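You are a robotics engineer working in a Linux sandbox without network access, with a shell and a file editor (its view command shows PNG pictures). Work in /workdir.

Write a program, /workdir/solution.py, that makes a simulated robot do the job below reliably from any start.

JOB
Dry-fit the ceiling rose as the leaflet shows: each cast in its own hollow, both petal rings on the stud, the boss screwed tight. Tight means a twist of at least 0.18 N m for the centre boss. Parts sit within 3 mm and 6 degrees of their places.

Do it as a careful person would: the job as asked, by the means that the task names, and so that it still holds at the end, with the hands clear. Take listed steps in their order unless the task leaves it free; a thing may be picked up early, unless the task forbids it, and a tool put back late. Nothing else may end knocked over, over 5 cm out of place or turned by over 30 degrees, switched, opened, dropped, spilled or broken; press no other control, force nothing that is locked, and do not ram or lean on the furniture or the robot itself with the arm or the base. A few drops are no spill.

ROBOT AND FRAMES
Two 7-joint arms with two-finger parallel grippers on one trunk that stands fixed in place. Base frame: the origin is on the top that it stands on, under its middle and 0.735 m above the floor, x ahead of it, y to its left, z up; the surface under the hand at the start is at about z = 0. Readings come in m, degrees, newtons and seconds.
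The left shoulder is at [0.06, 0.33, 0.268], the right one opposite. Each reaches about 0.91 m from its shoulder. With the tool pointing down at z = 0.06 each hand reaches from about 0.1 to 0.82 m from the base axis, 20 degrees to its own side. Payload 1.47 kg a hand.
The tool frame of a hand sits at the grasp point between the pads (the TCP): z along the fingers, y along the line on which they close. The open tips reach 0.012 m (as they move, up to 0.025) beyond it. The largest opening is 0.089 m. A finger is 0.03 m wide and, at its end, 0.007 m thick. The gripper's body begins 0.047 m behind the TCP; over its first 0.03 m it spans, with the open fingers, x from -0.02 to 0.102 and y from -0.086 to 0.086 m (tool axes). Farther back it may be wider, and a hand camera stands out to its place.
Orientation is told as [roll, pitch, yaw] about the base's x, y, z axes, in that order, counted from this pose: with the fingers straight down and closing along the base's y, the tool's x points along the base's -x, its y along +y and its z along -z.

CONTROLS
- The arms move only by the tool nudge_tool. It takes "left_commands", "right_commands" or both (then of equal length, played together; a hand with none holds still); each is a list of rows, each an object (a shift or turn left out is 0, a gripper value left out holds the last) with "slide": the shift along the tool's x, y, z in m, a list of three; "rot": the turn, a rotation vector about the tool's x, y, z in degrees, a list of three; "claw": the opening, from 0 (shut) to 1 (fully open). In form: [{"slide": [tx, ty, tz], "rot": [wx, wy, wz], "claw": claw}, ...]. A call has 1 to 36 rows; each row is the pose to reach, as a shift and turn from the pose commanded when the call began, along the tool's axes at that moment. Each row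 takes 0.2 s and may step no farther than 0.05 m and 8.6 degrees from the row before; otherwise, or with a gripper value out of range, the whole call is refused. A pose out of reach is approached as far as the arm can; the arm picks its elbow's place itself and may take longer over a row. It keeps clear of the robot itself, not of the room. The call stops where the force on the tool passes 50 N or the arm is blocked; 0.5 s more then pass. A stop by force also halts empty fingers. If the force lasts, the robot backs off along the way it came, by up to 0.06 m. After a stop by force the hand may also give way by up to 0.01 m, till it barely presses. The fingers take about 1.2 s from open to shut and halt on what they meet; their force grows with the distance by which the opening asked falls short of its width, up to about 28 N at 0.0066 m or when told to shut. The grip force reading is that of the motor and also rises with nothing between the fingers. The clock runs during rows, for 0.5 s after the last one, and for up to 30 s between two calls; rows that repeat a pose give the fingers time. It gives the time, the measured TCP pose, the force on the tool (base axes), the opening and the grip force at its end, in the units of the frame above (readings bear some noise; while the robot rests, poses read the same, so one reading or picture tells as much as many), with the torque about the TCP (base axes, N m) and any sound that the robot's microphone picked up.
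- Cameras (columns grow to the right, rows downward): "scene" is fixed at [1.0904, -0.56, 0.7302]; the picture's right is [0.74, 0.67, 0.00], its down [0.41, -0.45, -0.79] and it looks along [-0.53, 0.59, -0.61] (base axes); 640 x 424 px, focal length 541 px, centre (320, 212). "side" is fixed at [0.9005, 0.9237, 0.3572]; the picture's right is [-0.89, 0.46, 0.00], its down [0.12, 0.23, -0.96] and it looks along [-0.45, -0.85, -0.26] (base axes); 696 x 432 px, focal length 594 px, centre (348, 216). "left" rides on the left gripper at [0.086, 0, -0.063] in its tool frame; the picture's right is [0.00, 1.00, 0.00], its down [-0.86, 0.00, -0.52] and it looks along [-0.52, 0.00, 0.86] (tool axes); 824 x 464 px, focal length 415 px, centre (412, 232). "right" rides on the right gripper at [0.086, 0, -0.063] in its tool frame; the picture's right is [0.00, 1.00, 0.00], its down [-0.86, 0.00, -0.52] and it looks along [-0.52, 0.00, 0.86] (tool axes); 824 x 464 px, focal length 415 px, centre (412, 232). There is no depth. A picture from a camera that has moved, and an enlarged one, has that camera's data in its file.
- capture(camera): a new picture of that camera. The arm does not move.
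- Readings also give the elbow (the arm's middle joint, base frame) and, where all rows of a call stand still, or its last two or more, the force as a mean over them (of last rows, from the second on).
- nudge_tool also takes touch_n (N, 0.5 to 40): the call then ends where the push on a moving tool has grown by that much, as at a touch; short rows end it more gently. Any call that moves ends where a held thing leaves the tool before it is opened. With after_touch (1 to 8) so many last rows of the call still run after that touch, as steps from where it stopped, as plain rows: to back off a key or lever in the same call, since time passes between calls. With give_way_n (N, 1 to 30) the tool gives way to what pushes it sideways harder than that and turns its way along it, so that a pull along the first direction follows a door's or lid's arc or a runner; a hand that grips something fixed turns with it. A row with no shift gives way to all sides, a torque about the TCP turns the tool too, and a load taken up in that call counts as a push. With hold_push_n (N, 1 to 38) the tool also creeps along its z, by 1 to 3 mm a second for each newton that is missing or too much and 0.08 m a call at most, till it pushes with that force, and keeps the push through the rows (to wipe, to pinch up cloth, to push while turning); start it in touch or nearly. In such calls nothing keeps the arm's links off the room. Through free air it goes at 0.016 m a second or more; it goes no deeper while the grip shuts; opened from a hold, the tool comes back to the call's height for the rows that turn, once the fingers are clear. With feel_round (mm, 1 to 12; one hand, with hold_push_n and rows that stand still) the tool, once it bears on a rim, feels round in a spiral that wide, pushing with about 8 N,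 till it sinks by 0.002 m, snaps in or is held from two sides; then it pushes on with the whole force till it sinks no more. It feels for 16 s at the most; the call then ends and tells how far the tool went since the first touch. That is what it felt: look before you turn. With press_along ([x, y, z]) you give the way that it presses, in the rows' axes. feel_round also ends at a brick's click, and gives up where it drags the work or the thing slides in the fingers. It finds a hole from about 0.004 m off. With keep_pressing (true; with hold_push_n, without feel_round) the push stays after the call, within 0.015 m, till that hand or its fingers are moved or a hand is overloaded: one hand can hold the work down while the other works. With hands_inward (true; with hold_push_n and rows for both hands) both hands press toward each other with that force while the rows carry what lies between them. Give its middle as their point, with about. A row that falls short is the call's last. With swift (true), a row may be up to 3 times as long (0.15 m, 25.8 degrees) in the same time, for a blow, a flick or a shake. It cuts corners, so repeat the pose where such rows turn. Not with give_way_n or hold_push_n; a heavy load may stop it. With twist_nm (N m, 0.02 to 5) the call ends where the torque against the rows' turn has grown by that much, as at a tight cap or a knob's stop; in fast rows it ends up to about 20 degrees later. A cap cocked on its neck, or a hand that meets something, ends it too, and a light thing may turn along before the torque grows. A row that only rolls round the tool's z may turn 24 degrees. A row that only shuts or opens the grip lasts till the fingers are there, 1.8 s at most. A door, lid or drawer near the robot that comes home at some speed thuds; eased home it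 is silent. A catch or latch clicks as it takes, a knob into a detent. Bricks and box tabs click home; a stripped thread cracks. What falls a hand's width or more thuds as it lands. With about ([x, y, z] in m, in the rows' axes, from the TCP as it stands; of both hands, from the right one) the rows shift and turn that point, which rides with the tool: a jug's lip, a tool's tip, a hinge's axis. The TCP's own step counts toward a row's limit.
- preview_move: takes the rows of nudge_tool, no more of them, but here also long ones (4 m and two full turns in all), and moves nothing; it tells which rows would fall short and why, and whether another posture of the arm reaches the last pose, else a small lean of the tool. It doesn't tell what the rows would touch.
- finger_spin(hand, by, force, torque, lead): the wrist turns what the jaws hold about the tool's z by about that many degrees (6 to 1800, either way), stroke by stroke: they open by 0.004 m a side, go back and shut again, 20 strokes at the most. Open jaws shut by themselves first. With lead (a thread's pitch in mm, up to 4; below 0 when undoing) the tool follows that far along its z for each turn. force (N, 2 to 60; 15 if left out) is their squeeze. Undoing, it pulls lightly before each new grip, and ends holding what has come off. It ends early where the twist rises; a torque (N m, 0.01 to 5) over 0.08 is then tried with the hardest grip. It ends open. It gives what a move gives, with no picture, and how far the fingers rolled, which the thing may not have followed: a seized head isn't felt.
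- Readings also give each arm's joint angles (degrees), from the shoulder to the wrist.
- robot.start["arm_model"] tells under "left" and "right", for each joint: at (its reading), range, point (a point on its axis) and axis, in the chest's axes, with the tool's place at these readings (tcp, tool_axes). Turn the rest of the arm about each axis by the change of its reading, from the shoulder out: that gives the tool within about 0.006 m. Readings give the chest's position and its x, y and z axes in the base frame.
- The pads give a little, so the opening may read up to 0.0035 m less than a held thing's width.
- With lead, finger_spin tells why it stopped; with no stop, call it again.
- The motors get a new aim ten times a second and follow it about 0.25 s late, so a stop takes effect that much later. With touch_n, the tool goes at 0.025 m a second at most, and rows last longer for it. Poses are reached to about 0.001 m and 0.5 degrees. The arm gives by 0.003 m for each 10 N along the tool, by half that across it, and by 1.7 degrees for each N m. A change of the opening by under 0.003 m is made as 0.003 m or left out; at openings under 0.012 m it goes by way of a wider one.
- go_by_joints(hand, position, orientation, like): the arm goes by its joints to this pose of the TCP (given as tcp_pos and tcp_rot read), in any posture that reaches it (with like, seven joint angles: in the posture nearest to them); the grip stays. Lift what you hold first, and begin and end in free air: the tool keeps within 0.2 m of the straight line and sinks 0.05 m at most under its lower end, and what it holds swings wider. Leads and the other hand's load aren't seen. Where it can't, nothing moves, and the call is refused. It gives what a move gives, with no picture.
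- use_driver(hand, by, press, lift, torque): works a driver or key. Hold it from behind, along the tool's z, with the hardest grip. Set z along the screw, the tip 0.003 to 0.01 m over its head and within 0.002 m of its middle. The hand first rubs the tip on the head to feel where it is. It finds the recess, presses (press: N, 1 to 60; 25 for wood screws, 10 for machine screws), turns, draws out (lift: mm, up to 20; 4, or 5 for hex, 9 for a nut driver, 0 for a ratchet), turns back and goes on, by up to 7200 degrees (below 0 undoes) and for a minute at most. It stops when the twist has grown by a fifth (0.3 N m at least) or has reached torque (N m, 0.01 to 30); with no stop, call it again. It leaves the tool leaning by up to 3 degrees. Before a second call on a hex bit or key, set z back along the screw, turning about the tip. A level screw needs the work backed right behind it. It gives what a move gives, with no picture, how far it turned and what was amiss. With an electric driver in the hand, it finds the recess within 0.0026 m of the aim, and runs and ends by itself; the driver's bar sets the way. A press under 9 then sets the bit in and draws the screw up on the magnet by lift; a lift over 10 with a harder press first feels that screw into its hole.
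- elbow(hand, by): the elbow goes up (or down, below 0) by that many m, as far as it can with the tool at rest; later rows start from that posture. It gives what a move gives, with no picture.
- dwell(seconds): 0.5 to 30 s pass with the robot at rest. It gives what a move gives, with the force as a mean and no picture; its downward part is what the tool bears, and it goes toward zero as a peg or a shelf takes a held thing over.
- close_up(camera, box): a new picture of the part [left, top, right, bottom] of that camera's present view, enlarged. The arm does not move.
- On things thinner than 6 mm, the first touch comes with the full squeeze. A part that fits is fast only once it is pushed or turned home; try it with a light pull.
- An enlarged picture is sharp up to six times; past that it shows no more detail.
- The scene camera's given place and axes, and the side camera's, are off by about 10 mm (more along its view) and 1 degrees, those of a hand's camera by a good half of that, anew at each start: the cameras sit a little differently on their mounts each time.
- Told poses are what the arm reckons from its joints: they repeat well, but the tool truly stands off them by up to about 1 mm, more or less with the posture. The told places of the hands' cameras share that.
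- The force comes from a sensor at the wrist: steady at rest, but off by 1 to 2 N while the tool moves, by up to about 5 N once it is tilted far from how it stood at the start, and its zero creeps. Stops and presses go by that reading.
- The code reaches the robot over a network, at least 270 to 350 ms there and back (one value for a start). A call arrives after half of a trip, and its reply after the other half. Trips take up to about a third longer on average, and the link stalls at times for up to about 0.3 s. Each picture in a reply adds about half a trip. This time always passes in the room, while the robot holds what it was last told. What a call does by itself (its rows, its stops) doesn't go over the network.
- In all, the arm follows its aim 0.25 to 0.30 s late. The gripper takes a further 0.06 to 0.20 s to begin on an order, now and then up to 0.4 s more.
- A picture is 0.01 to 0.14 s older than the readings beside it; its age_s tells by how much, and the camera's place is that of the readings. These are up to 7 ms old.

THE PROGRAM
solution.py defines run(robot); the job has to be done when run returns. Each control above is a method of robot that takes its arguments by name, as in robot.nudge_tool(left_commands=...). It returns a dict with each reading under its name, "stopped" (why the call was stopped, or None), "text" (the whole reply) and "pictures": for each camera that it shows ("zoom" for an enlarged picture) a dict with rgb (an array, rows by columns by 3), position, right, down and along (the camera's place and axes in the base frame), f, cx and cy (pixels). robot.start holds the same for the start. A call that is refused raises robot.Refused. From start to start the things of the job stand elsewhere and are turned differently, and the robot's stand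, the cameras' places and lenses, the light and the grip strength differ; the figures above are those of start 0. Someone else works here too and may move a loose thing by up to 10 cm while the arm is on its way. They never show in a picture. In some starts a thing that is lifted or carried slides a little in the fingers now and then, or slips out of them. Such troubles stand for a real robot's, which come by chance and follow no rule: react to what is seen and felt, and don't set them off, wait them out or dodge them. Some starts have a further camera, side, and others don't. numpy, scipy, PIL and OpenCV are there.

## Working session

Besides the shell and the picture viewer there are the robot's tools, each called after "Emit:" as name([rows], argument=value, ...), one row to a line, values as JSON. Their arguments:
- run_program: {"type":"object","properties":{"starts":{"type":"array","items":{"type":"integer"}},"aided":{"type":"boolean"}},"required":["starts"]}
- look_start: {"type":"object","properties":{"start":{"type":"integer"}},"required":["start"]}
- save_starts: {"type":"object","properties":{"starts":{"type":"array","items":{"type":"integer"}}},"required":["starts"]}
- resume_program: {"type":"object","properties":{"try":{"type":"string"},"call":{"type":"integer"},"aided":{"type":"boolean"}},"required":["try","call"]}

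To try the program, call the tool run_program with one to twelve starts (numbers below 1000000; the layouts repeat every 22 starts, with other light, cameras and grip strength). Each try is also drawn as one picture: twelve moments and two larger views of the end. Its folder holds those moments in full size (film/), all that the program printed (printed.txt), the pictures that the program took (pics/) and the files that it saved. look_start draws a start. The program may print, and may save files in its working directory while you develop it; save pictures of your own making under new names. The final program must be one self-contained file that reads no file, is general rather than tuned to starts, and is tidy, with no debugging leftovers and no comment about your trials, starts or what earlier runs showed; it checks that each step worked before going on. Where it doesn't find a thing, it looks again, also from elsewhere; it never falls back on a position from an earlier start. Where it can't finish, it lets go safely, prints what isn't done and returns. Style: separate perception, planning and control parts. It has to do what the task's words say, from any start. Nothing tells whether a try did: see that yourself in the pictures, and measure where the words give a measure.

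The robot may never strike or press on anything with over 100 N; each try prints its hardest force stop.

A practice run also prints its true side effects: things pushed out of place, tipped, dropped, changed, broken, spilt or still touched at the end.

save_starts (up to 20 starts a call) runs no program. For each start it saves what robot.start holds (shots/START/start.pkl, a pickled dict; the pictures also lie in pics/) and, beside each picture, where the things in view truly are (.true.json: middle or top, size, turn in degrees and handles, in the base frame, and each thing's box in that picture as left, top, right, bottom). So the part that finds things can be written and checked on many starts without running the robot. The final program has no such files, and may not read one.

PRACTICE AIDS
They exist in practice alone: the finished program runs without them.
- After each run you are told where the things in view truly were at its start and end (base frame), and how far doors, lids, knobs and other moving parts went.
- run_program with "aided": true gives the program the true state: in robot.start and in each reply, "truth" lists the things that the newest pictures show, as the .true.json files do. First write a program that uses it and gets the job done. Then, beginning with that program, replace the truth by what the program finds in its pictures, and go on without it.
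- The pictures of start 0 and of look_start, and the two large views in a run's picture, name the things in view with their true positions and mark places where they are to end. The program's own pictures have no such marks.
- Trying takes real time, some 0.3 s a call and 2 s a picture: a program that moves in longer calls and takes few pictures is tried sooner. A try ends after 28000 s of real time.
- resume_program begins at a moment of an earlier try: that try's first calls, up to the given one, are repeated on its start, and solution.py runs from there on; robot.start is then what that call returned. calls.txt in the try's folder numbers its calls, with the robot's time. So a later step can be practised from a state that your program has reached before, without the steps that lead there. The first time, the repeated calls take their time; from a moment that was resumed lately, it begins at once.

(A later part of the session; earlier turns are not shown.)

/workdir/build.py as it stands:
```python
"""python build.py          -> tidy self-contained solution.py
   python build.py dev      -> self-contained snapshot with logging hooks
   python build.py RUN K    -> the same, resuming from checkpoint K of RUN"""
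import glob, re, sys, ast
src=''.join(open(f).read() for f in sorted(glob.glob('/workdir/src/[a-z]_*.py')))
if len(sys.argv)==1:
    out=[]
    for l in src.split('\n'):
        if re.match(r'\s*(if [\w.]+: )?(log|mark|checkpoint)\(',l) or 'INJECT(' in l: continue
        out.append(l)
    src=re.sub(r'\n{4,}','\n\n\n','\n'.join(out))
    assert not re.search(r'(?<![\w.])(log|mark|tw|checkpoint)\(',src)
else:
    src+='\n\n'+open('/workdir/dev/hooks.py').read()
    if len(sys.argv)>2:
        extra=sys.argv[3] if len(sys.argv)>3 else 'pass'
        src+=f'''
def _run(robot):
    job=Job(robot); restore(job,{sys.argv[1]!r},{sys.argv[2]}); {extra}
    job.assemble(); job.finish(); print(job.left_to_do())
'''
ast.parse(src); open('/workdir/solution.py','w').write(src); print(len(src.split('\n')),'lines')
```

```bash
cd /workdir; sed -n 215,262p runs/036_start40/log.txt | cut -c1-200 | grep -v "plate fit\|REVIEW" ; echo ......; sed -n 612,650p runs/036_start40/log.txt | cut -c1-200| grep -v "plate fit"; python dev/t67.py | tail
```

```text
[ 344]    #129 nudge l 2.4s [3, 17, 0, 130, 0, 33, -8] [0.5255, 0.3013, 0.0417] op 0.0209 28.0 F [-0.1, 0.4, -0.5] {'left_commands': (2, 0, 0)} 
[ 346]    #130 nudge l 2.3s [3, 13, 0, 129, 0, 38, -8] [0.525, 0.3014, 0.0763] op 0.0209 27.9 F [0.3, 0.1, -0.8] {'left_commands': (2, [0.0, 0.0, -0.035], None), 'touch_n': 15} 
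[ 348]    #131 go_by l 3.0s [33, 32, 2, 97, -2, 51, -99] [0.5431, -0.0063, 0.0886] op 0.0209 27.6 F [0.0, -0.1, -0.7] dq [-2.  0.  2.] err [0.1 0.8 0.3] 
[ 349]    #132 view 45 left
[ 349]       TRUE in tool slim leaf cast [-1.7 -0.6 22.5] yaw 179.1 tilt 0
[ 349] HOVER held [-3.6  0.4 -0.  -0.1  0.   0.8] 0.76
[ 349] HOVER plate [-0.1 -0.2  0.   0.   0.1 -0. ]
[ 350]    #133 nudge l 2.2s [33, 34, 2, 98, -2, 48, -98] [0.5408, -0.0094, 0.0615] op 0.0209 27.8 F [0.1, 0.1, -0.6] {'left_commands': (3, [0.0041, -0.0005, 0.0265], None)} 
[ 352]    #134 nudge l 1.8s [33, 34, 2, 98, -2, 48, -98] [0.5412, -0.0097, 0.059] op 0.0209 28.3 F [-0.2, -0.2, -0.7] {'left_commands': (12, [0.0, 0.0, 0.011], None), 'touch_n': 4} stopped in row 5 (l
[ 352] DOWN short 5.2 lateral [-0.27   -0.6016]
[ 357]    #135 nudge l 4.1s [33, 35, 2, 98, -2, 47, -98] [0.5407, -0.0104, 0.0539] op 0.0209 27.8 F [-1.7, -0.1, 2.6] {'left_commands': (16, 0, None), 'hold_push_n': 4, 'press_along': [0.0003243115222
[ 357] FELT short 0.1 lateral [ 0.5821 -0.7262]
[ 358]    #136 nudge l 1.3s [33, 35, 2, 99, -2, 46, -98] [0.5408, -0.009, 0.0517] op 0.0288 0.5 F [-1.1, 1.1, 1.8] {'left_commands': (1, 0, np.float64(0.3269447576099211))} 
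[ 360]    #137 nudge l 1.7s [32, 29, 3, 96, -2, 55, -98] [0.5406, -0.0089, 0.1211] op 0.0288 0.0 F [0.1, -0.2, -0.9] {'left_commands': (4, [0.0, 0.0, -0.07], None)} 
[ 361]    #138 view 46 left
[ 361] HOME slim leaf 0 False [-0.1 -1.   0.   0.   0.  -3.3] sc 0.68 n 56 misfit 2.3
[ 361] HITCH Hitch('the slim leaf is not seen in its seat')
[ 362]    #139 nudge l 2.7s [32, 29, 3, 96, -2, 55, -98] [0.5407, -0.009, 0.1208] op 0.0888 0.1 F [0.0, 0.0, -0.7] {'left_commands': (1, 0, 1.0)} 
[ 362]    #140 go_by l 1.7s [32, 18, 2, 89, 21, 72, -92] [0.4904, -0.06, 0.2716] op 0.0888 0.0 F [0.0, -0.2, -1.0] dq [-2. -0.  2.] err [0.6 1.  0.6] 
[ 363]    #141 view 47 left
[ 365]    #142 go_by l 3.9s [39, 44, 0, 49, 0, 87, 19] [0.5746, -0.0892, 0.2548] op 0.0888 0.0 F [0.2, 0.1, -0.6] dq [ 0.  1. -0.] err [0.1 0.9 0.6] 
[ 366]    #143 view 48 left
[ 367]    #144 go_by l 3.8s [51, 34, -4, 62, -14, 96, 128] [0.4909, -0.0571, 0.2717] op 0.0888 0.1 F [0.4, 0.0, -0.8] dq [ 2.  0. -4.] err [0.  0.9 0.7] 
[ 368]    #145 view 49 left
[ 369] CHECK 145
[ 369] PLAN slim leaf [0.6124 0.3762 0.0192] tilt 0 sc 0.83 left tilts 0 0 seat 1 open 0.037
[ 370]    #146 nudge l 3.1s [51, 34, -4, 62, -14, 96, 128] [0.4909, -0.0573, 0.2714] op 0.0372 0.0 F [0.4, 0.0, -0.7] {'left_commands': (1, 0, np.float64(0.4171364148816235))} 
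[ 372]    #147 go_by l 4.7s [7, 23, -14, 108, 7, 50, -57] [0.6038, 0.3844, 0.1116] op 0.0372 0.0 F [0.1, 0.0, -0.4] dq [-1. -0.  1.] err [-0.   1.   0.3] 
[ 373]    #148 view 50 left
[ 373] SEEN [0.0004 0.0001 0.    ] tilt 0.0 sc 0.84
[ 373] PLAN slim leaf [0.6128 0.3763 0.0192] tilt 0 sc 0.84 left tilts 0 0 seat 1 open 0.037
[ 375]    #149 nudge l 4.6s [6, 30, -12, 110, 9, 41, -59] [0.605, 0.3842, 0.0417] op 0.0372 0.0 F [0.0, -0.2, -0.6] {'left_commands': (5, [0.0002, -0.0004, 0.07], None), 'touch_n': 5} 
[ 376]    #150 view 51 left
......
[ 692]    #317 nudge r 2.3s [-5, -15, -1, 161, -1, 34, -21] [0.3667, -0.3612, 0.0766] op 0.0192 27.9 F [0.4, 0.6, -0.1] {'right_commands': (2, [0.0, 0.0, -0.035], None), 'touch_n': 15} 
[ 695]    #318 go_by r 3.4s [32, 14, 1, 118, 0, 47, -118] [0.4847, -0.0588, 0.1202] op 0.0192 28.2 F [0.1, 0.6, -0.3] dq [-1. -0.  1.] err [ 0.   1.3 -0.1] 
[ 697]    #319 go_by r 1.9s [47, 27, -2, 105, 1, 48, -151] [0.4534, 0.0695, 0.0885] op 0.0192 27.9 F [0.2, 0.4, -0.3] dq [ 1.  0. -2.] err [0.1 1.3 0.1] 
[ 698]    #320 view 98 right
[ 698]       TRUE in tool beaded border cast [-34.4 -15.5  22.6] yaw -106.0 tilt 0
[ 698] HOVER held [ 0.4 -0.2  0.   0.1 -0.2  0.5] 0.87
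[ 698] HOVER plate [ 0.3  0.6 -0.4 -0.  -0.  -0. ]
[ 699]    #321 nudge r 2.1s [46, 30, -1, 106, 1, 45, -151] [0.4546, 0.07, 0.0606] op 0.0192 27.9 F [0.4, 0.4, -0.4] {'right_commands': (3, [-0.0011, 0.0003, 0.0277], None)} 
[ 701]    #322 nudge r 2.2s [46, 30, -1, 106, 0, 44, -151] [0.4544, 0.0696, 0.0575] op 0.0192 28.1 F [0.3, 0.5, -0.2] {'right_commands': (12, [-0.0, -0.0, 0.011], None), 'touch_n': 4} stopped in row 7
[ 701] DOWN short 4.9 lateral [ 0.0891 -0.1607]
[ 708]    #323 nudge r 4.1s [46, 30, -1, 106, 1, 44, -151] [0.4545, 0.0698, 0.0532] op 0.0192 27.7 F [-0.4, -0.5, 3.1] {'right_commands': (16, 0, None), 'hold_push_n': 4, 'press_along': [-0.0027035495
[ 708] FELT short 0.6 lateral [-0.0747  0.0024]
[ 710]    #324 nudge r 1.5s [46, 30, -1, 106, 1, 43, -151] [0.4542, 0.0698, 0.0522] op 0.0271 0.1 F [0.4, 0.4, 0.3] {'right_commands': (1, 0, np.float64(0.3032694475760992))} 
[ 711]    #325 nudge r 1.7s [45, 24, 0, 104, 0, 53, -151] [0.4548, 0.0692, 0.1217] op 0.0271 0.1 F [0.6, 0.3, 0.0] {'right_commands': (4, [0.0, -0.0, -0.07], None)} 
[ 712]    #326 view 99 right
[ 712] HOME beaded border 1 False [-2.2  0.1  0.1  0.  -0.1  0.7] sc 0.82 n 168 misfit 2.3
[ 712] HITCH Hitch('the beaded border is not seen in its seat')
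[ 713]    #327 nudge r 2.5s [45, 24, 0, 104, 0, 52, -151] [0.4544, 0.0695, 0.1213] op 0.0888 0.1 F [0.4, 0.5, 0.2] {'right_commands': (1, 0, 1.0)} 
[ 714]    #328 go_by r 2.2s [47, 2, -5, 110, 0, 68, -98] [0.4221, -0.0028, 0.2541] op 0.0888 0.0 F [0.2, 0.7, 0.2] dq [ 5. -0. -5.] err [ 0.2  0.5 -0.1] 
[ 715]    #329 view 100 right
[ 716]    #330 go_by r 3.4s [30, -8, 1, 126, 5, 41, -12] [0.4918, -0.0593, 0.2718] op 0.0888 0.0 F [1.1, 1.1, 1.4] dq [-1. -0.  1.] err [0.3 0.4 0.8] 
[ 717]    #331 view 101 right
[ 719]    #332 go_by r 3.5s [23, 7, -1, 104, 0, 69, 82] [0.5352, -0.137, 0.2546] op 0.0888 0.1 F [0.2, 0.3, 0.1] dq [ 1.  0. -1.] err [0.2 1.1 0.4] 
[ 720]    #333 view 102 right
[ 721] REVIEW beaded border 1 False [-0.1  0.4 -0.3  0.7 -0.1  0.2] sc 0.89 n 636 misfit 0.8
[ 721] REVIEW broad leaf 1 True [-0.3  0.7  0.2  0.3 -0.1  0.6] sc 0.89 n 266 misfit 1.1
[ 721] REVIEW broad leaf 2 True [0.9 0.2 0.2 0.  0.2 0.1] sc 0.90 n 271 misfit 1.0
[ 721] REVIEW broad leaf 3 True [ 0.3 -0.4  0.2 -0.2  0.   0.4] sc 0.89 n 263 misfit 0.7
[ 721] REVIEW broad leaf 0 True [-0.  -0.2  0.3  0.  -0.4  0. ] sc 0.90 n 270 misfit 0.5
[ 721] REVIEW slim leaf 0 True [ 0.1 -0.2  0.4  0.1 -0.1  0.2] sc 0.82 n 178 misfit 0.5
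[ 721] REVIEW slim leaf 1 True [ 0.1 -0.   0.2  0.1  0.1  1. ] sc 0.92 n 181 misfit 0.6
[ 721] REVIEW slim leaf 2 True [-0.1 -0.4  0.6 -0.1  0.1 -0.3] sc 0.83 n 186 misfit 0.7
[ 721] REVIEW slim leaf 3 True [ 0.7  0.4  0.4 -0.  -0.1 -1.2] sc 0.93 n 183 misfit 1.4
     |x-btw| [0.  0.2 0.7 1.3 2.6] [np.float64(0.06), np.float64(0.06), np.float64(0.12), np.float64(0.33)]
     |y| [0.  0.3 0.7 1.1 1.6] [np.float64(0.1), np.float64(0.15), np.float64(0.09), np.float64(0.07)]
     |yaw| [0.  0.1 0.2 0.4 0.7] [np.float64(0.13), np.float64(0.08), np.float64(0.08), np.float64(0.14)]
     plate [0.   0.46 0.81 1.3  2.75] [np.float64(0.14), np.float64(0.09), np.float64(0.09), np.float64(0.07)]
beaded border 144 miss 0.28 held mean [ 0.22  0.08  0.05 -0.02  0.03 -0.05] sd [0.88 0.68 0.08 0.35 0.39 0.62] between sd [0.4  0.32 0.15 0.27 0.3  0.23] corr x 0.37 corr yaw 0.35
     |x| [0.  0.3 0.8 1.5 2.6] [np.float64(0.22), np.float64(0.2), np.float64(0.42), np.float64(0.4)]
     |x-btw| [0.  0.3 0.7 1.4 3. ] [np.float64(0.12), np.float64(0.27), np.float64(0.32), np.float64(0.59)]
     |y| [0.  0.3 0.6 1.1 1.9] [np.float64(0.25), np.float64(0.29), np.float64(0.28), np.float64(0.38)]
     |yaw| [0.  0.2 0.5 0.9 2.1] [np.float64(0.15), np.float64(0.26), np.float64(0.23), np.float64(0.67)]
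     plate [0.   0.52 0.89 1.48 2.37] [np.float64(0.25), np.float64(0.25), np.float64(0.33), np.float64(0.31)]
```

```bash
cd /workdir; python build.py dev; cp -r src view/src_037
```

```text
2686 lines
```

Emit:
run_program(starts=[43,54,65,76,61,59,62,67,69,78,58,60], aided=true)

```text
start 43: the program ran to its end; ended at 928 s after 420 calls; force stops 0; side effects: none; picture: runs/037_start43/film.png
truly, at the start (base frame, m): broad leaf cast middle [0.6, 0.165, 0.019], turned -177.0 degrees; slim leaf cast middle [0.6, 0.302, 0.019], turned 177.0 degrees; flower cast middle [0.56, -0.444, 0.019], turned -16.0 degrees; beaded border cast middle [0.615, -0.334, 0.019], turned -178.0 degrees; broad leaf cast middle [0.6, 0.24, 0.019], turned 176.0 degrees; slim leaf cast middle [0.552, 0.355, 0.019], turned 117.0 degrees; flower cast middle [0.336, -0.471, 0.019], turned 126.0 degrees; beaded border cast middle [0.547, -0.335, 0.019], turned 179.0 degrees; broad leaf cast middle [0.49, 0.165, 0.019], turned 178.0 degrees; slim leaf cast middle [0.5, 0.302, 0.019], turned -176.0 degrees; flower cast middle [0.688, -0.423, 0.015], turned -13.0 degrees; beaded border cast middle [0.479, -0.335, 0.019], turned -179.0 degrees; broad leaf cast middle [0.49, 0.24, 0.019], turned -175.0 degrees; slim leaf cast middle [0.426, 0.376, 0.019], turned -111.0 degrees; flower cast middle [0.55, -0.518, 0.015], turned -167.0 degrees; beaded border cast middle [0.411, -0.335, 0.019], turned 178.0 degrees
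truly, at the end (base frame, m): broad leaf cast middle [0.415, -0.059, 0.031], turned -180.0 degrees; slim leaf cast middle [0.439, -0.007, 0.031], turned 135.0 degrees; flower cast middle [0.398, -0.152, 0.031], turned -2.0 degrees; beaded border cast middle [0.615, -0.059, 0.031], turned 1.0 degrees; broad leaf cast middle [0.49, 0.017, 0.031], turned 89.0 degrees; slim leaf cast middle [0.439, -0.111, 0.031], turned -136.0 degrees; flower cast middle [0.583, -0.152, 0.031], turned 76.0 degrees; beaded border cast middle [0.365, -0.059, 0.031], turned 180.0 degrees; broad leaf cast middle [0.567, -0.06, 0.031], turned 0.0 degrees; slim leaf cast middle [0.543, -0.008, 0.031], turned 45.0 degrees; flower cast middle [0.398, 0.034, 0.031], turned 135.0 degrees; beaded border cast middle [0.491, -0.185, 0.031], turned -90.0 degrees; broad leaf cast middle [0.49, -0.136, 0.031], turned -90.0 degrees; slim leaf cast middle [0.542, -0.111, 0.031], turned -46.0 degrees; flower cast middle [0.583, 0.034, 0.031], turned 165.0 degrees; beaded border cast middle [0.49, 0.066, 0.031], turned 90.0 degrees
Hitch: the flower would not go home
Done: the rose is fitted and the boss is tight.

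start 54: the program ran to its end; ended at 874 s after 392 calls; force stops 0; side effects: none; picture: runs/037_start54/film.png
truly, at the start (base frame, m): broad leaf cast middle [0.6, 0.165, 0.019], turned -177.0 degrees; slim leaf cast middle [0.6, 0.302, 0.019], turned 177.0 degrees; flower cast middle [0.651, -0.518, 0.015], turned -63.0 degrees; beaded border cast middle [0.641, -0.392, 0.019], turned 14.0 degrees; broad leaf cast middle [0.6, 0.24, 0.019], turned 176.0 degrees; slim leaf cast middle [0.672, 0.398, 0.018], turned -90.0 degrees; flower cast middle [0.578, -0.449, 0.019], turned 179.0 degrees; beaded border cast middle [0.547, -0.335, 0.019], turned 179.0 degrees; broad leaf cast middle [0.49, 0.165, 0.019], turned 178.0 degrees; slim leaf cast middle [0.5, 0.302, 0.019], turned -176.0 degrees; flower cast middle [0.448, -0.467, 0.019], turned -50.0 degrees; beaded border cast middle [0.328, -0.363, 0.019], turned -167.0 degrees; broad leaf cast middle [0.49, 0.24, 0.019], turned -175.0 degrees; slim leaf cast middle [0.33, 0.4, 0.017], turned -74.0 degrees; flower cast middle [0.383, -0.52, 0.015], turned -167.0 degrees; beaded border cast middle [0.411, -0.335, 0.019], turned 178.0 degrees
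truly, at the end (base frame, m): broad leaf cast middle [0.49, 0.016, 0.031], turned 90.0 degrees; slim leaf cast middle [0.542, -0.008, 0.031], turned 45.0 degrees; flower cast middle [0.583, 0.032, 0.031], turned -74.0 degrees; beaded border cast middle [0.616, -0.06, 0.031], turned 0.0 degrees; broad leaf cast middle [0.415, -0.06, 0.031], turned -180.0 degrees; slim leaf cast middle [0.542, -0.112, 0.031], turned -45.0 degrees; flower cast middle [0.583, -0.152, 0.031], turned 135.0 degrees; beaded border cast middle [0.365, -0.059, 0.031], turned 180.0 degrees; broad leaf cast middle [0.49, -0.137, 0.031], turned -90.0 degrees; slim leaf cast middle [0.439, -0.008, 0.031], turned 135.0 degrees; flower cast middle [0.397, -0.152, 0.031], turned -75.0 degrees; beaded border cast middle [0.49, -0.185, 0.031], turned -90.0 degrees; broad leaf cast middle [0.567, -0.06, 0.031], turned 0.0 degrees; slim leaf cast middle [0.439, -0.111, 0.031], turned -135.0 degrees; flower cast middle [0.398, 0.033, 0.031], turned 14.0 degrees; beaded border cast middle [0.491, 0.065, 0.031], turned 90.0 degrees
Done: the rose is fitted and the boss is tight.

start 65: the program ran to its end; ended at 842 s after 395 calls; force stops 0; side effects: none; picture: runs/037_start65/film.png
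truly, at the start (base frame, m): broad leaf cast middle [0.6, 0.165, 0.019], turned -177.0 degrees; slim leaf cast middle [0.6, 0.302, 0.019], turned 177.0 degrees; flower cast middle [0.56, -0.444, 0.019], turned -16.0 degrees; beaded border cast middle [0.615, -0.334, 0.019], turned -178.0 degrees; broad leaf cast middle [0.6, 0.24, 0.019], turned 176.0 degrees; slim leaf cast middle [0.552, 0.355, 0.019], turned 117.0 degrees; flower cast middle [0.336, -0.471, 0.019], turned 126.0 degrees; beaded border cast middle [0.547, -0.335, 0.019], turned 179.0 degrees; broad leaf cast middle [0.49, 0.165, 0.019], turned 178.0 degrees; slim leaf cast middle [0.5, 0.302, 0.019], turned -176.0 degrees; flower cast middle [0.688, -0.423, 0.015], turned -13.0 degrees; beaded border cast middle [0.479, -0.335, 0.019], turned -179.0 degrees; broad leaf cast middle [0.49, 0.24, 0.019], turned -175.0 degrees; slim leaf cast middle [0.426, 0.376, 0.019], turned -111.0 degrees; flower cast middle [0.55, -0.518, 0.015], turned -167.0 degrees; beaded border cast middle [0.411, -0.335, 0.019], turned 178.0 degrees
truly, at the end (base frame, m): broad leaf cast middle [0.567, -0.06, 0.031], turned 0.0 degrees; slim leaf cast middle [0.439, -0.007, 0.031], turned 135.0 degrees; flower cast middle [0.398, -0.152, 0.031], turned -15.0 degrees; beaded border cast middle [0.616, -0.061, 0.031], turned 0.0 degrees; broad leaf cast middle [0.414, -0.059, 0.031], turned -180.0 degrees; slim leaf cast middle [0.543, -0.111, 0.031], turned -46.0 degrees; flower cast middle [0.583, -0.152, 0.031], turned 78.0 degrees; beaded border cast middle [0.491, 0.066, 0.031], turned 89.0 degrees; broad leaf cast middle [0.491, -0.136, 0.031], turned -90.0 degrees; slim leaf cast middle [0.543, -0.008, 0.031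], turned 46.0 degrees; flower cast middle [0.582, 0.033, 0.031], turned -16.0 degrees; beaded border cast middle [0.489, -0.184, 0.031], turned -90.0 degrees; broad leaf cast middle [0.491, 0.017, 0.031], turned 90.0 degrees; slim leaf cast middle [0.439, -0.111, 0.031], turned -135.0 degrees; flower cast middle [0.399, 0.033, 0.031], turned 75.0 degrees; beaded border cast middle [0.366, -0.059, 0.031], turned 180.0 degrees
Done: the rose is fitted and the boss is tight.

start 76: the program ran to its end; ended at 861 s after 393 calls; force stops 0; side effects: none; picture: runs/037_start76/film.png
truly, at the start (base frame, m): broad leaf cast middle [0.6, 0.165, 0.019], turned -177.0 degrees; slim leaf cast middle [0.6, 0.302, 0.019], turned 177.0 degrees; flower cast middle [0.651, -0.519, 0.015], turned -63.0 degrees; beaded border cast middle [0.641, -0.392, 0.019], turned 14.0 degrees; broad leaf cast middle [0.6, 0.24, 0.019], turned 176.0 degrees; slim leaf cast middle [0.672, 0.398, 0.018], turned -90.0 degrees; flower cast middle [0.578, -0.449, 0.019], turned 179.0 degrees; beaded border cast middle [0.547, -0.335, 0.019], turned 179.0 degrees; broad leaf cast middle [0.49, 0.165, 0.019], turned 178.0 degrees; slim leaf cast middle [0.5, 0.302, 0.019], turned -176.0 degrees; flower cast middle [0.448, -0.467, 0.019], turned -50.0 degrees; beaded border cast middle [0.328, -0.363, 0.019], turned -167.0 degrees; broad leaf cast middle [0.49, 0.24, 0.019], turned -175.0 degrees; slim leaf cast middle [0.331, 0.4, 0.017], turned -74.0 degrees; flower cast middle [0.383, -0.52, 0.015], turned -167.0 degrees; beaded border cast middle [0.411, -0.335, 0.019], turned 178.0 degrees
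truly, at the end (base frame, m): broad leaf cast middle [0.567, -0.06, 0.031], turned 0.0 degrees; slim leaf cast middle [0.438, -0.008, 0.031], turned 135.0 degrees; flower cast middle [0.398, 0.032, 0.031], turned 136.0 degrees; beaded border cast middle [0.616, -0.06, 0.031], turned 0.0 degrees; broad leaf cast middle [0.414, -0.06, 0.031], turned -180.0 degrees; slim leaf cast middle [0.542, -0.113, 0.031], turned -45.0 degrees; flower cast middle [0.583, -0.152, 0.031], turned -165.0 degrees; beaded border cast middle [0.491, 0.064, 0.031], turned 90.0 degrees; broad leaf cast middle [0.49, -0.137, 0.031], turned -91.0 degrees; slim leaf cast middle [0.543, -0.009, 0.031], turned 45.0 degrees; flower cast middle [0.397, -0.153, 0.031], turned -75.0 degrees; beaded border cast middle [0.365, -0.06, 0.031], turned -180.0 degrees; broad leaf cast middle [0.491, 0.016, 0.031], turned 90.0 degrees; slim leaf cast middle [0.438, -0.113, 0.031], turned -135.0 degrees; flower cast middle [0.584, 0.033, 0.031], turned 164.0 degrees; beaded border cast middle [0.489, -0.185, 0.031], turned -90.0 degrees
Done: the rose is fitted and the boss is tight.

start 61: the program ran to its end; ended at 868 s after 408 calls; force stops 0; side effects: none; picture: runs/037_start61/film.png
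truly, at the start (base frame, m): broad leaf cast middle [0.6, 0.165, 0.019], turned -177.0 degrees; slim leaf cast middle [0.6, 0.302, 0.019], turned 177.0 degrees; flower cast middle [0.678, -0.478, 0.019], turned 80.0 degrees; beaded border cast middle [0.665, -0.355, 0.019], turned -21.0 degrees; broad leaf cast middle [0.6, 0.24, 0.019], turned 176.0 degrees; slim leaf cast middle [0.527, 0.39, 0.019], turned 58.0 degrees; flower cast middle [0.479, -0.459, 0.019], turned 160.0 degrees; beaded border cast middle [0.547, -0.335, 0.019], turned 179.0 degrees; broad leaf cast middle [0.49, 0.165, 0.019], turned 178.0 degrees; slim leaf cast middle [0.5, 0.302, 0.019], turned -176.0 degrees; flower cast middle [0.342, -0.337, 0.019], turned -172.0 degrees; beaded border cast middle [0.479, -0.335, 0.019], turned -179.0 degrees; broad leaf cast middle [0.48, 0.23, 0.019], turned -169.0 degrees; slim leaf cast middle [0.403, 0.402, 0.016], turned 124.0 degrees; flower cast middle [0.328, -0.466, 0.019], turned -115.0 degrees; beaded border cast middle [0.411, -0.335, 0.019], turned 178.0 degrees
truly, at the end (base frame, m): broad leaf cast middle [0.567, -0.06, 0.031], turned 0.0 degrees; slim leaf cast middle [0.438, -0.008, 0.031], turned 135.0 degrees; flower cast middle [0.583, -0.153, 0.031], turned 135.0 degrees; beaded border cast middle [0.616, -0.061, 0.031], turned 0.0 degrees; broad leaf cast middle [0.49, -0.137, 0.031], turned -90.0 degrees; slim leaf cast middle [0.542, -0.111, 0.031], turned -45.0 degrees; flower cast middle [0.583, 0.033, 0.031], turned 105.0 degrees; beaded border cast middle [0.491, -0.185, 0.031], turned -90.0 degrees; broad leaf cast middle [0.414, -0.06, 0.031], turned -180.0 degrees; slim leaf cast middle [0.542, -0.008, 0.031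], turned 45.0 degrees; flower cast middle [0.398, 0.032, 0.031], turned -45.0 degrees; beaded border cast middle [0.365, -0.06, 0.031], turned 180.0 degrees; broad leaf cast middle [0.49, 0.016, 0.031], turned 90.0 degrees; slim leaf cast middle [0.438, -0.112, 0.031], turned -135.0 degrees; flower cast middle [0.398, -0.153, 0.031], turned -74.0 degrees; beaded border cast middle [0.49, 0.065, 0.031], turned 90.0 degrees
Hitch: the broad leaf would not go home
Done: the rose is fitted and the boss is tight.

start 59: the program ran to its end; ended at 849 s after 394 calls; force stops 0; side effects: none; picture: runs/037_start59/film.png
truly, at the start (base frame, m): broad leaf cast middle [0.6, 0.165, 0.019], turned -177.0 degrees; slim leaf cast middle [0.6, 0.302, 0.019], turned 177.0 degrees; flower cast middle [0.473, -0.448, 0.019], turned 89.0 degrees; beaded border cast middle [0.623, -0.484, 0.019], turned -162.0 degrees; broad leaf cast middle [0.6, 0.24, 0.019], turned 176.0 degrees; slim leaf cast middle [0.407, 0.331, 0.019], turned -146.0 degrees; flower cast middle [0.418, -0.458, 0.019], turned 14.0 degrees; beaded border cast middle [0.601, -0.339, 0.019], turned -110.0 degrees; broad leaf cast middle [0.49, 0.165, 0.019], turned 178.0 degrees; slim leaf cast middle [0.5, 0.302, 0.019], turned -176.0 degrees; flower cast middle [0.355, -0.316, 0.019], turned -51.0 degrees; beaded border cast middle [0.479, -0.335, 0.019], turned -179.0 degrees; broad leaf cast middle [0.49, 0.24, 0.019], turned -175.0 degrees; slim leaf cast middle [0.666, 0.316, 0.019], turned 57.0 degrees; flower cast middle [0.332, -0.476, 0.019], turned -167.0 degrees; beaded border cast middle [0.418, -0.323, 0.019], turned 177.0 degrees
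truly, at the end (base frame, m): broad leaf cast middle [0.49, -0.136, 0.031], turned -90.0 degrees; slim leaf cast middle [0.542, -0.008, 0.031], turned 45.0 degrees; flower cast middle [0.584, -0.152, 0.031], turned 136.0 degrees; beaded border cast middle [0.615, -0.06, 0.031], turned 0.0 degrees; broad leaf cast middle [0.49, 0.017, 0.031], turned 90.0 degrees; slim leaf cast middle [0.438, -0.008, 0.031], turned 135.0 degrees; flower cast middle [0.398, -0.152, 0.031], turned 105.0 degrees; beaded border cast middle [0.49, -0.185, 0.031], turned -90.0 degrees; broad leaf cast middle [0.567, -0.06, 0.031], turned 0.0 degrees; slim leaf cast middle [0.438, -0.112, 0.031], turned -135.0 degrees; flower cast middle [0.583, 0.033, 0.031], turned 45.0 degrees; beaded border cast middle [0.366, -0.06, 0.031], turned 180.0 degrees; broad leaf cast middle [0.414, -0.06, 0.031], turned -180.0 degrees; slim leaf cast middle [0.542, -0.111, 0.031], turned -46.0 degrees; flower cast middle [0.398, 0.033, 0.031], turned -106.0 degrees; beaded border cast middle [0.49, 0.065, 0.031], turned 90.0 degrees
Done: the rose is fitted and the boss is tight.

start 62: the program ran to its end; ended at 904 s after 406 calls; force stops 0; side effects: none; picture: runs/037_start62/film.png
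truly, at the start (base frame, m): broad leaf cast middle [0.609, 0.137, 0.019], turned -174.0 degrees; slim leaf cast middle [0.6, 0.302, 0.019], turned 177.0 degrees; flower cast middle [0.573, -0.481, 0.019], turned -145.0 degrees; beaded border cast middle [0.615, -0.335, 0.019], turned -178.0 degrees; broad leaf cast middle [0.6, 0.24, 0.019], turned 176.0 degrees; slim leaf cast middle [0.613, 0.374, 0.019], turned 133.0 degrees; flower cast middle [0.668, -0.364, 0.019], turned 1.0 degrees; beaded border cast middle [0.547, -0.335, 0.019], turned 179.0 degrees; broad leaf cast middle [0.49, 0.165, 0.019], turned 178.0 degrees; slim leaf cast middle [0.526, 0.3, 0.019], turned 168.0 degrees; flower cast middle [0.36, -0.45, 0.019], turned 40.0 degrees; beaded border cast middle [0.479, -0.335, 0.019], turned -179.0 degrees; broad leaf cast middle [0.49, 0.24, 0.019], turned -175.0 degrees; slim leaf cast middle [0.443, 0.38, 0.019], turned 127.0 degrees; flower cast middle [0.687, -0.495, 0.016], turned 15.0 degrees; beaded border cast middle [0.329, -0.357, 0.019], turned -90.0 degrees
truly, at the end (base frame, m): broad leaf cast middle [0.414, -0.059, 0.031], turned -180.0 degrees; slim leaf cast middle [0.543, -0.009, 0.031], turned 45.0 degrees; flower cast middle [0.583, -0.153, 0.031], turned -105.0 degrees; beaded border cast middle [0.49, -0.185, 0.031], turned -90.0 degrees; broad leaf cast middle [0.567, -0.06, 0.031], turned 0.0 degrees; slim leaf cast middle [0.542, -0.111, 0.031], turned -46.0 degrees; flower cast middle [0.583, 0.033, 0.031], turned 44.0 degrees; beaded border cast middle [0.49, 0.066, 0.031], turned 90.0 degrees; broad leaf cast middle [0.49, -0.136, 0.031], turned -90.0 degrees; slim leaf cast middle [0.439, -0.008, 0.031],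 turned 135.0 degrees; flower cast middle [0.398, -0.152, 0.031], turned 45.0 degrees; beaded border cast middle [0.616, -0.061, 0.031], turned 0.0 degrees; broad leaf cast middle [0.49, 0.016, 0.031], turned 90.0 degrees; slim leaf cast middle [0.438, -0.111, 0.031], turned -135.0 degrees; flower cast middle [0.399, 0.033, 0.031], turned -165.0 degrees; beaded border cast middle [0.365, -0.059, 0.031], turned -180.0 degrees
Hitch: the broad leaf was not between the fingers
Done: the rose is fitted and the boss is tight.

start 67: the program ran to its end; ended at 848 s after 389 calls; force stops 0; side effects: none; picture: runs/037_start67/film.png
truly, at the start (base frame, m): broad leaf cast middle [0.6, 0.165, 0.019], turned -177.0 degrees; slim leaf cast middle [0.585, 0.298, 0.019], turned 8.0 degrees; flower cast middle [0.672, -0.482, 0.019], turned 55.0 degrees; beaded border cast middle [0.677, -0.358, 0.019], turned 5.0 degrees; broad leaf cast middle [0.6, 0.24, 0.019], turned 176.0 degrees; slim leaf cast middle [0.613, 0.404, 0.016], turned 40.0 degrees; flower cast middle [0.48, -0.496, 0.019], turned -66.0 degrees; beaded border cast middle [0.601, -0.338, 0.019], turned 172.0 degrees; broad leaf cast middle [0.49, 0.165, 0.019], turned 178.0 degrees; slim leaf cast middle [0.5, 0.302, 0.019], turned -176.0 degrees; flower cast middle [0.332, -0.477, 0.019], turned 10.0 degrees; beaded border cast middle [0.479, -0.335, 0.019], turned -179.0 degrees; broad leaf cast middle [0.505, 0.229, 0.019], turned 7.0 degrees; slim leaf cast middle [0.534, 0.359, 0.019], turned -132.0 degrees; flower cast middle [0.382, -0.487, 0.019], turned -103.0 degrees; beaded border cast middle [0.323, -0.329, 0.019], turned -70.0 degrees
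truly, at the end (base frame, m): broad leaf cast middle [0.567, -0.06, 0.031], turned 0.0 degrees; slim leaf cast middle [0.543, -0.008, 0.031], turned 45.0 degrees; flower cast middle [0.398, 0.033, 0.031], turned 73.0 degrees; beaded border cast middle [0.616, -0.06, 0.031], turned 0.0 degrees; broad leaf cast middle [0.414, -0.06, 0.031], turned 180.0 degrees; slim leaf cast middle [0.542, -0.111, 0.031], turned -47.0 degrees; flower cast middle [0.582, -0.152, 0.031], turned 16.0 degrees; beaded border cast middle [0.491, -0.185, 0.031], turned -90.0 degrees; broad leaf cast middle [0.491, -0.136, 0.031], turned -90.0 degrees; slim leaf cast middle [0.439, -0.008, 0.031], turned 135.0 degrees; flower cast middle [0.398, -0.153, 0.031], turned 107.0 degrees; beaded border cast middle [0.365, -0.06, 0.031], turned 180.0 degrees; broad leaf cast middle [0.49, 0.016, 0.031], turned 90.0 degrees; slim leaf cast middle [0.439, -0.112, 0.031], turned -135.0 degrees; flower cast middle [0.583, 0.032, 0.031], turned -14.0 degrees; beaded border cast middle [0.491, 0.066, 0.031], turned 90.0 degrees
Done: the rose is fitted and the boss is tight.

start 69: the program ran to its end; ended at 828 s after 387 calls; force stops 0; side effects: none; picture: runs/037_start69/film.png
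truly, at the start (base frame, m): broad leaf cast middle [0.6, 0.165, 0.019], turned -177.0 degrees; slim leaf cast middle [0.6, 0.302, 0.019], turned 177.0 degrees; flower cast middle [0.534, -0.52, 0.015], turned 61.0 degrees; beaded border cast middle [0.615, -0.335, 0.019], turned -178.0 degrees; broad leaf cast middle [0.6, 0.24, 0.019], turned 176.0 degrees; slim leaf cast middle [0.648, 0.356, 0.019], turned 120.0 degrees; flower cast middle [0.328, -0.452, 0.019], turned 6.0 degrees; beaded border cast middle [0.547, -0.335, 0.019], turned 179.0 degrees; broad leaf cast middle [0.49, 0.165, 0.019], turned 178.0 degrees; slim leaf cast middle [0.5, 0.302, 0.019], turned -176.0 degrees; flower cast middle [0.427, -0.474, 0.019], turned -12.0 degrees; beaded border cast middle [0.479, -0.335, 0.019], turned -179.0 degrees; broad leaf cast middle [0.49, 0.24, 0.019], turned -175.0 degrees; slim leaf cast middle [0.409, 0.403, 0.016], turned 72.0 degrees; flower cast middle [0.35, -0.353, 0.019], turned -151.0 degrees; beaded border cast middle [0.41, -0.352, 0.019], turned -177.0 degrees
truly, at the end (base frame, m): broad leaf cast middle [0.567, -0.06, 0.031], turned 0.0 degrees; slim leaf cast middle [0.439, -0.009, 0.031], turned 135.0 degrees; flower cast middle [0.582, 0.032, 0.031], turned -134.0 degrees; beaded border cast middle [0.615, -0.061, 0.031], turned 0.0 degrees; broad leaf cast middle [0.49, -0.137, 0.031], turned -90.0 degrees; slim leaf cast middle [0.542, -0.009, 0.031], turned 45.0 degrees; flower cast middle [0.397, -0.152, 0.031], turned -14.0 degrees; beaded border cast middle [0.49, 0.065, 0.031], turned 90.0 degrees; broad leaf cast middle [0.414, -0.06, 0.031], turned -180.0 degrees; slim leaf cast middle [0.438, -0.112, 0.031], turned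 -135.0 degrees; flower cast middle [0.582, -0.152, 0.031], turned 14.0 degrees; beaded border cast middle [0.365, -0.061, 0.031], turned 180.0 degrees; broad leaf cast middle [0.49, 0.016, 0.031], turned 90.0 degrees; slim leaf cast middle [0.541, -0.111, 0.031], turned -44.0 degrees; flower cast middle [0.397, 0.033, 0.031], turned 135.0 degrees; beaded border cast middle [0.491, -0.186, 0.031], turned -90.0 degrees
Done: the rose is fitted and the boss is tight.

start 78: the program ran to its end; ended at 908 s after 413 calls; force stops 0; side effects: none; picture: runs/037_start78/film.png
truly, at the start (base frame, m): broad leaf cast middle [0.6, 0.165, 0.019], turned -177.0 degrees; slim leaf cast middle [0.6, 0.302, 0.019], turned 177.0 degrees; flower cast middle [0.602, -0.474, 0.019], turned 158.0 degrees; beaded border cast middle [0.615, -0.334, 0.019], turned -178.0 degrees; broad leaf cast middle [0.6, 0.24, 0.019], turned 176.0 degrees; slim leaf cast middle [0.577, 0.383, 0.019], turned -108.0 degrees; flower cast middle [0.437, -0.443, 0.019], turned -173.0 degrees; beaded border cast middle [0.547, -0.335, 0.019], turned 179.0 degrees; broad leaf cast middle [0.49, 0.165, 0.019], turned 178.0 degrees; slim leaf cast middle [0.5, 0.302, 0.019], turned -176.0 degrees; flower cast middle [0.343, -0.272, 0.019], turned 24.0 degrees; beaded border cast middle [0.479, -0.335, 0.019], turned -179.0 degrees; broad leaf cast middle [0.49, 0.24, 0.019], turned -175.0 degrees; slim leaf cast middle [0.297, 0.295, 0.01], turned -62.0 degrees; flower cast middle [0.322, -0.491, 0.019], turned 147.0 degrees; beaded border cast middle [0.327, -0.394, 0.019], turned -107.0 degrees
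truly, at the end (base frame, m): broad leaf cast middle [0.414, -0.06, 0.031], turned 180.0 degrees; slim leaf cast middle [0.439, -0.008, 0.031], turned 135.0 degrees; flower cast middle [0.583, 0.033, 0.031], turned 105.0 degrees; beaded border cast middle [0.489, 0.066, 0.031], turned 90.0 degrees; broad leaf cast middle [0.49, -0.137, 0.031], turned -90.0 degrees; slim leaf cast middle [0.541, -0.111, 0.031], turned -46.0 degrees; flower cast middle [0.397, 0.033, 0.031], turned -165.0 degrees; beaded border cast middle [0.364, -0.06, 0.031], turned 180.0 degrees; broad leaf cast middle [0.567, -0.06, 0.031], turned 0.0 degrees; slim leaf cast middle [0.542, -0.008, 0.031], turned 45.0 degrees; flower cast middle [0.397, -0.152, 0.031], turned -14.0 degrees; beaded border cast middle [0.615, -0.06, 0.031], turned 1.0 degrees; broad leaf cast middle [0.49, 0.017, 0.031], turned 90.0 degrees; slim leaf cast middle [0.439, -0.111, 0.031], turned -135.0 degrees; flower cast middle [0.583, -0.153, 0.031], turned -104.0 degrees; beaded border cast middle [0.49, -0.185, 0.031], turned -90.0 degrees
Done: the rose is fitted and the boss is tight.

start 58: the program ran to its end; ended at 918 s after 412 calls; force stops 0; side effects: none; picture: runs/037_start58/film.png
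truly, at the start (base frame, m): broad leaf cast middle [0.6, 0.165, 0.019], turned -177.0 degrees; slim leaf cast middle [0.6, 0.302, 0.019], turned 177.0 degrees; flower cast middle [0.642, -0.493, 0.019], turned 105.0 degrees; beaded border cast middle [0.615, -0.335, 0.019], turned -178.0 degrees; broad leaf cast middle [0.6, 0.24, 0.019], turned 176.0 degrees; slim leaf cast middle [0.679, 0.235, 0.019], turned -78.0 degrees; flower cast middle [0.416, -0.457, 0.019], turned 138.0 degrees; beaded border cast middle [0.547, -0.335, 0.019], turned 179.0 degrees; broad leaf cast middle [0.49, 0.165, 0.019], turned 178.0 degrees; slim leaf cast middle [0.5, 0.302, 0.019], turned -176.0 degrees; flower cast middle [0.575, -0.457, 0.019], turned -171.0 degrees; beaded border cast middle [0.479, -0.335, 0.019], turned -179.0 degrees; broad leaf cast middle [0.49, 0.24, 0.019], turned -175.0 degrees; slim leaf cast middle [0.311, 0.397, 0.011], turned -149.0 degrees; flower cast middle [0.347, -0.485, 0.019], turned 114.0 degrees; beaded border cast middle [0.338, -0.349, 0.019], turned 93.0 degrees
truly, at the end (base frame, m): broad leaf cast middle [0.566, -0.06, 0.031], turned 0.0 degrees; slim leaf cast middle [0.439, -0.008, 0.031], turned 135.0 degrees; flower cast middle [0.583, 0.032, 0.031], turned 45.0 degrees; beaded border cast middle [0.491, -0.185, 0.031], turned -90.0 degrees; broad leaf cast middle [0.49, -0.136, 0.031], turned -90.0 degrees; slim leaf cast middle [0.541, -0.111, 0.031], turned -45.0 degrees; flower cast middle [0.397, 0.033, 0.031], turned -44.0 degrees; beaded border cast middle [0.49, 0.066, 0.031], turned 89.0 degrees; broad leaf cast middle [0.414, -0.06, 0.031], turned -180.0 degrees; slim leaf cast middle [0.542, -0.008, 0.031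], turned 45.0 degrees; flower cast middle [0.583, -0.152, 0.031], turned -104.0 degrees; beaded border cast middle [0.615, -0.061, 0.031], turned 0.0 degrees; broad leaf cast middle [0.49, 0.017, 0.031], turned 90.0 degrees; slim leaf cast middle [0.439, -0.111, 0.031], turned -135.0 degrees; flower cast middle [0.397, -0.152, 0.031], turned 105.0 degrees; beaded border cast middle [0.365, -0.06, 0.031], turned 180.0 degrees
Hitch: the flower was not between the fingers
Done: the rose is fitted and the boss is tight.

start 60: the program ran to its end; ended at 895 s after 420 calls; force stops 0; side effects: none; picture: runs/037_start60/film.png
truly, at the start (base frame, m): broad leaf cast middle [0.6, 0.165, 0.019], turned -177.0 degrees; slim leaf cast middle [0.6, 0.302, 0.019], turned 177.0 degrees; flower cast middle [0.668, -0.491, 0.019], turned 115.0 degrees; beaded border cast middle [0.615, -0.334, 0.019], turned -178.0 degrees; broad leaf cast middle [0.6, 0.24, 0.019], turned 176.0 degrees; slim leaf cast middle [0.343, 0.34, 0.019], turned 15.0 degrees; flower cast middle [0.581, -0.464, 0.019], turned -17.0 degrees; beaded border cast middle [0.547, -0.335, 0.019], turned 179.0 degrees; broad leaf cast middle [0.49, 0.165, 0.019], turned 178.0 degrees; slim leaf cast middle [0.5, 0.302, 0.019], turned -176.0 degrees; flower cast middle [0.33, -0.334, 0.019], turned 125.0 degrees; beaded border cast middle [0.479, -0.335, 0.019], turned -179.0 degrees; broad leaf cast middle [0.47, 0.236, 0.019], turned -153.0 degrees; slim leaf cast middle [0.661, 0.358, 0.019], turned -108.0 degrees; flower cast middle [0.33, -0.486, 0.019], turned 179.0 degrees; beaded border cast middle [0.345, -0.415, 0.019], turned 76.0 degrees
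truly, at the end (base frame, m): broad leaf cast middle [0.489, 0.017, 0.031], turned 90.0 degrees; slim leaf cast middle [0.542, -0.008, 0.031], turned 45.0 degrees; flower cast middle [0.582, 0.033, 0.031], turned 165.0 degrees; beaded border cast middle [0.364, -0.061, 0.031], turned 180.0 degrees; broad leaf cast middle [0.413, -0.061, 0.031], turned -180.0 degrees; slim leaf cast middle [0.438, -0.112, 0.031], turned -135.0 degrees; flower cast middle [0.397, 0.032, 0.031], turned 15.0 degrees; beaded border cast middle [0.49, -0.185, 0.031], turned -90.0 degrees; broad leaf cast middle [0.566, -0.059, 0.031], turned 0.0 degrees; slim leaf cast middle [0.437, -0.008, 0.031], turned 135.0 degrees; flower cast middle [0.582, -0.153, 0.031], turned 136.0 degrees; beaded border cast middle [0.489, 0.065, 0.031], turned 91.0 degrees; broad leaf cast middle [0.49, -0.136, 0.031], turned -90.0 degrees; slim leaf cast middle [0.541, -0.111, 0.031], turned -45.0 degrees; flower cast middle [0.397, -0.152, 0.031], turned 105.0 degrees; beaded border cast middle [0.615, -0.06, 0.031], turned 0.0 degrees
Done: the rose is fitted and the boss is tight.
```

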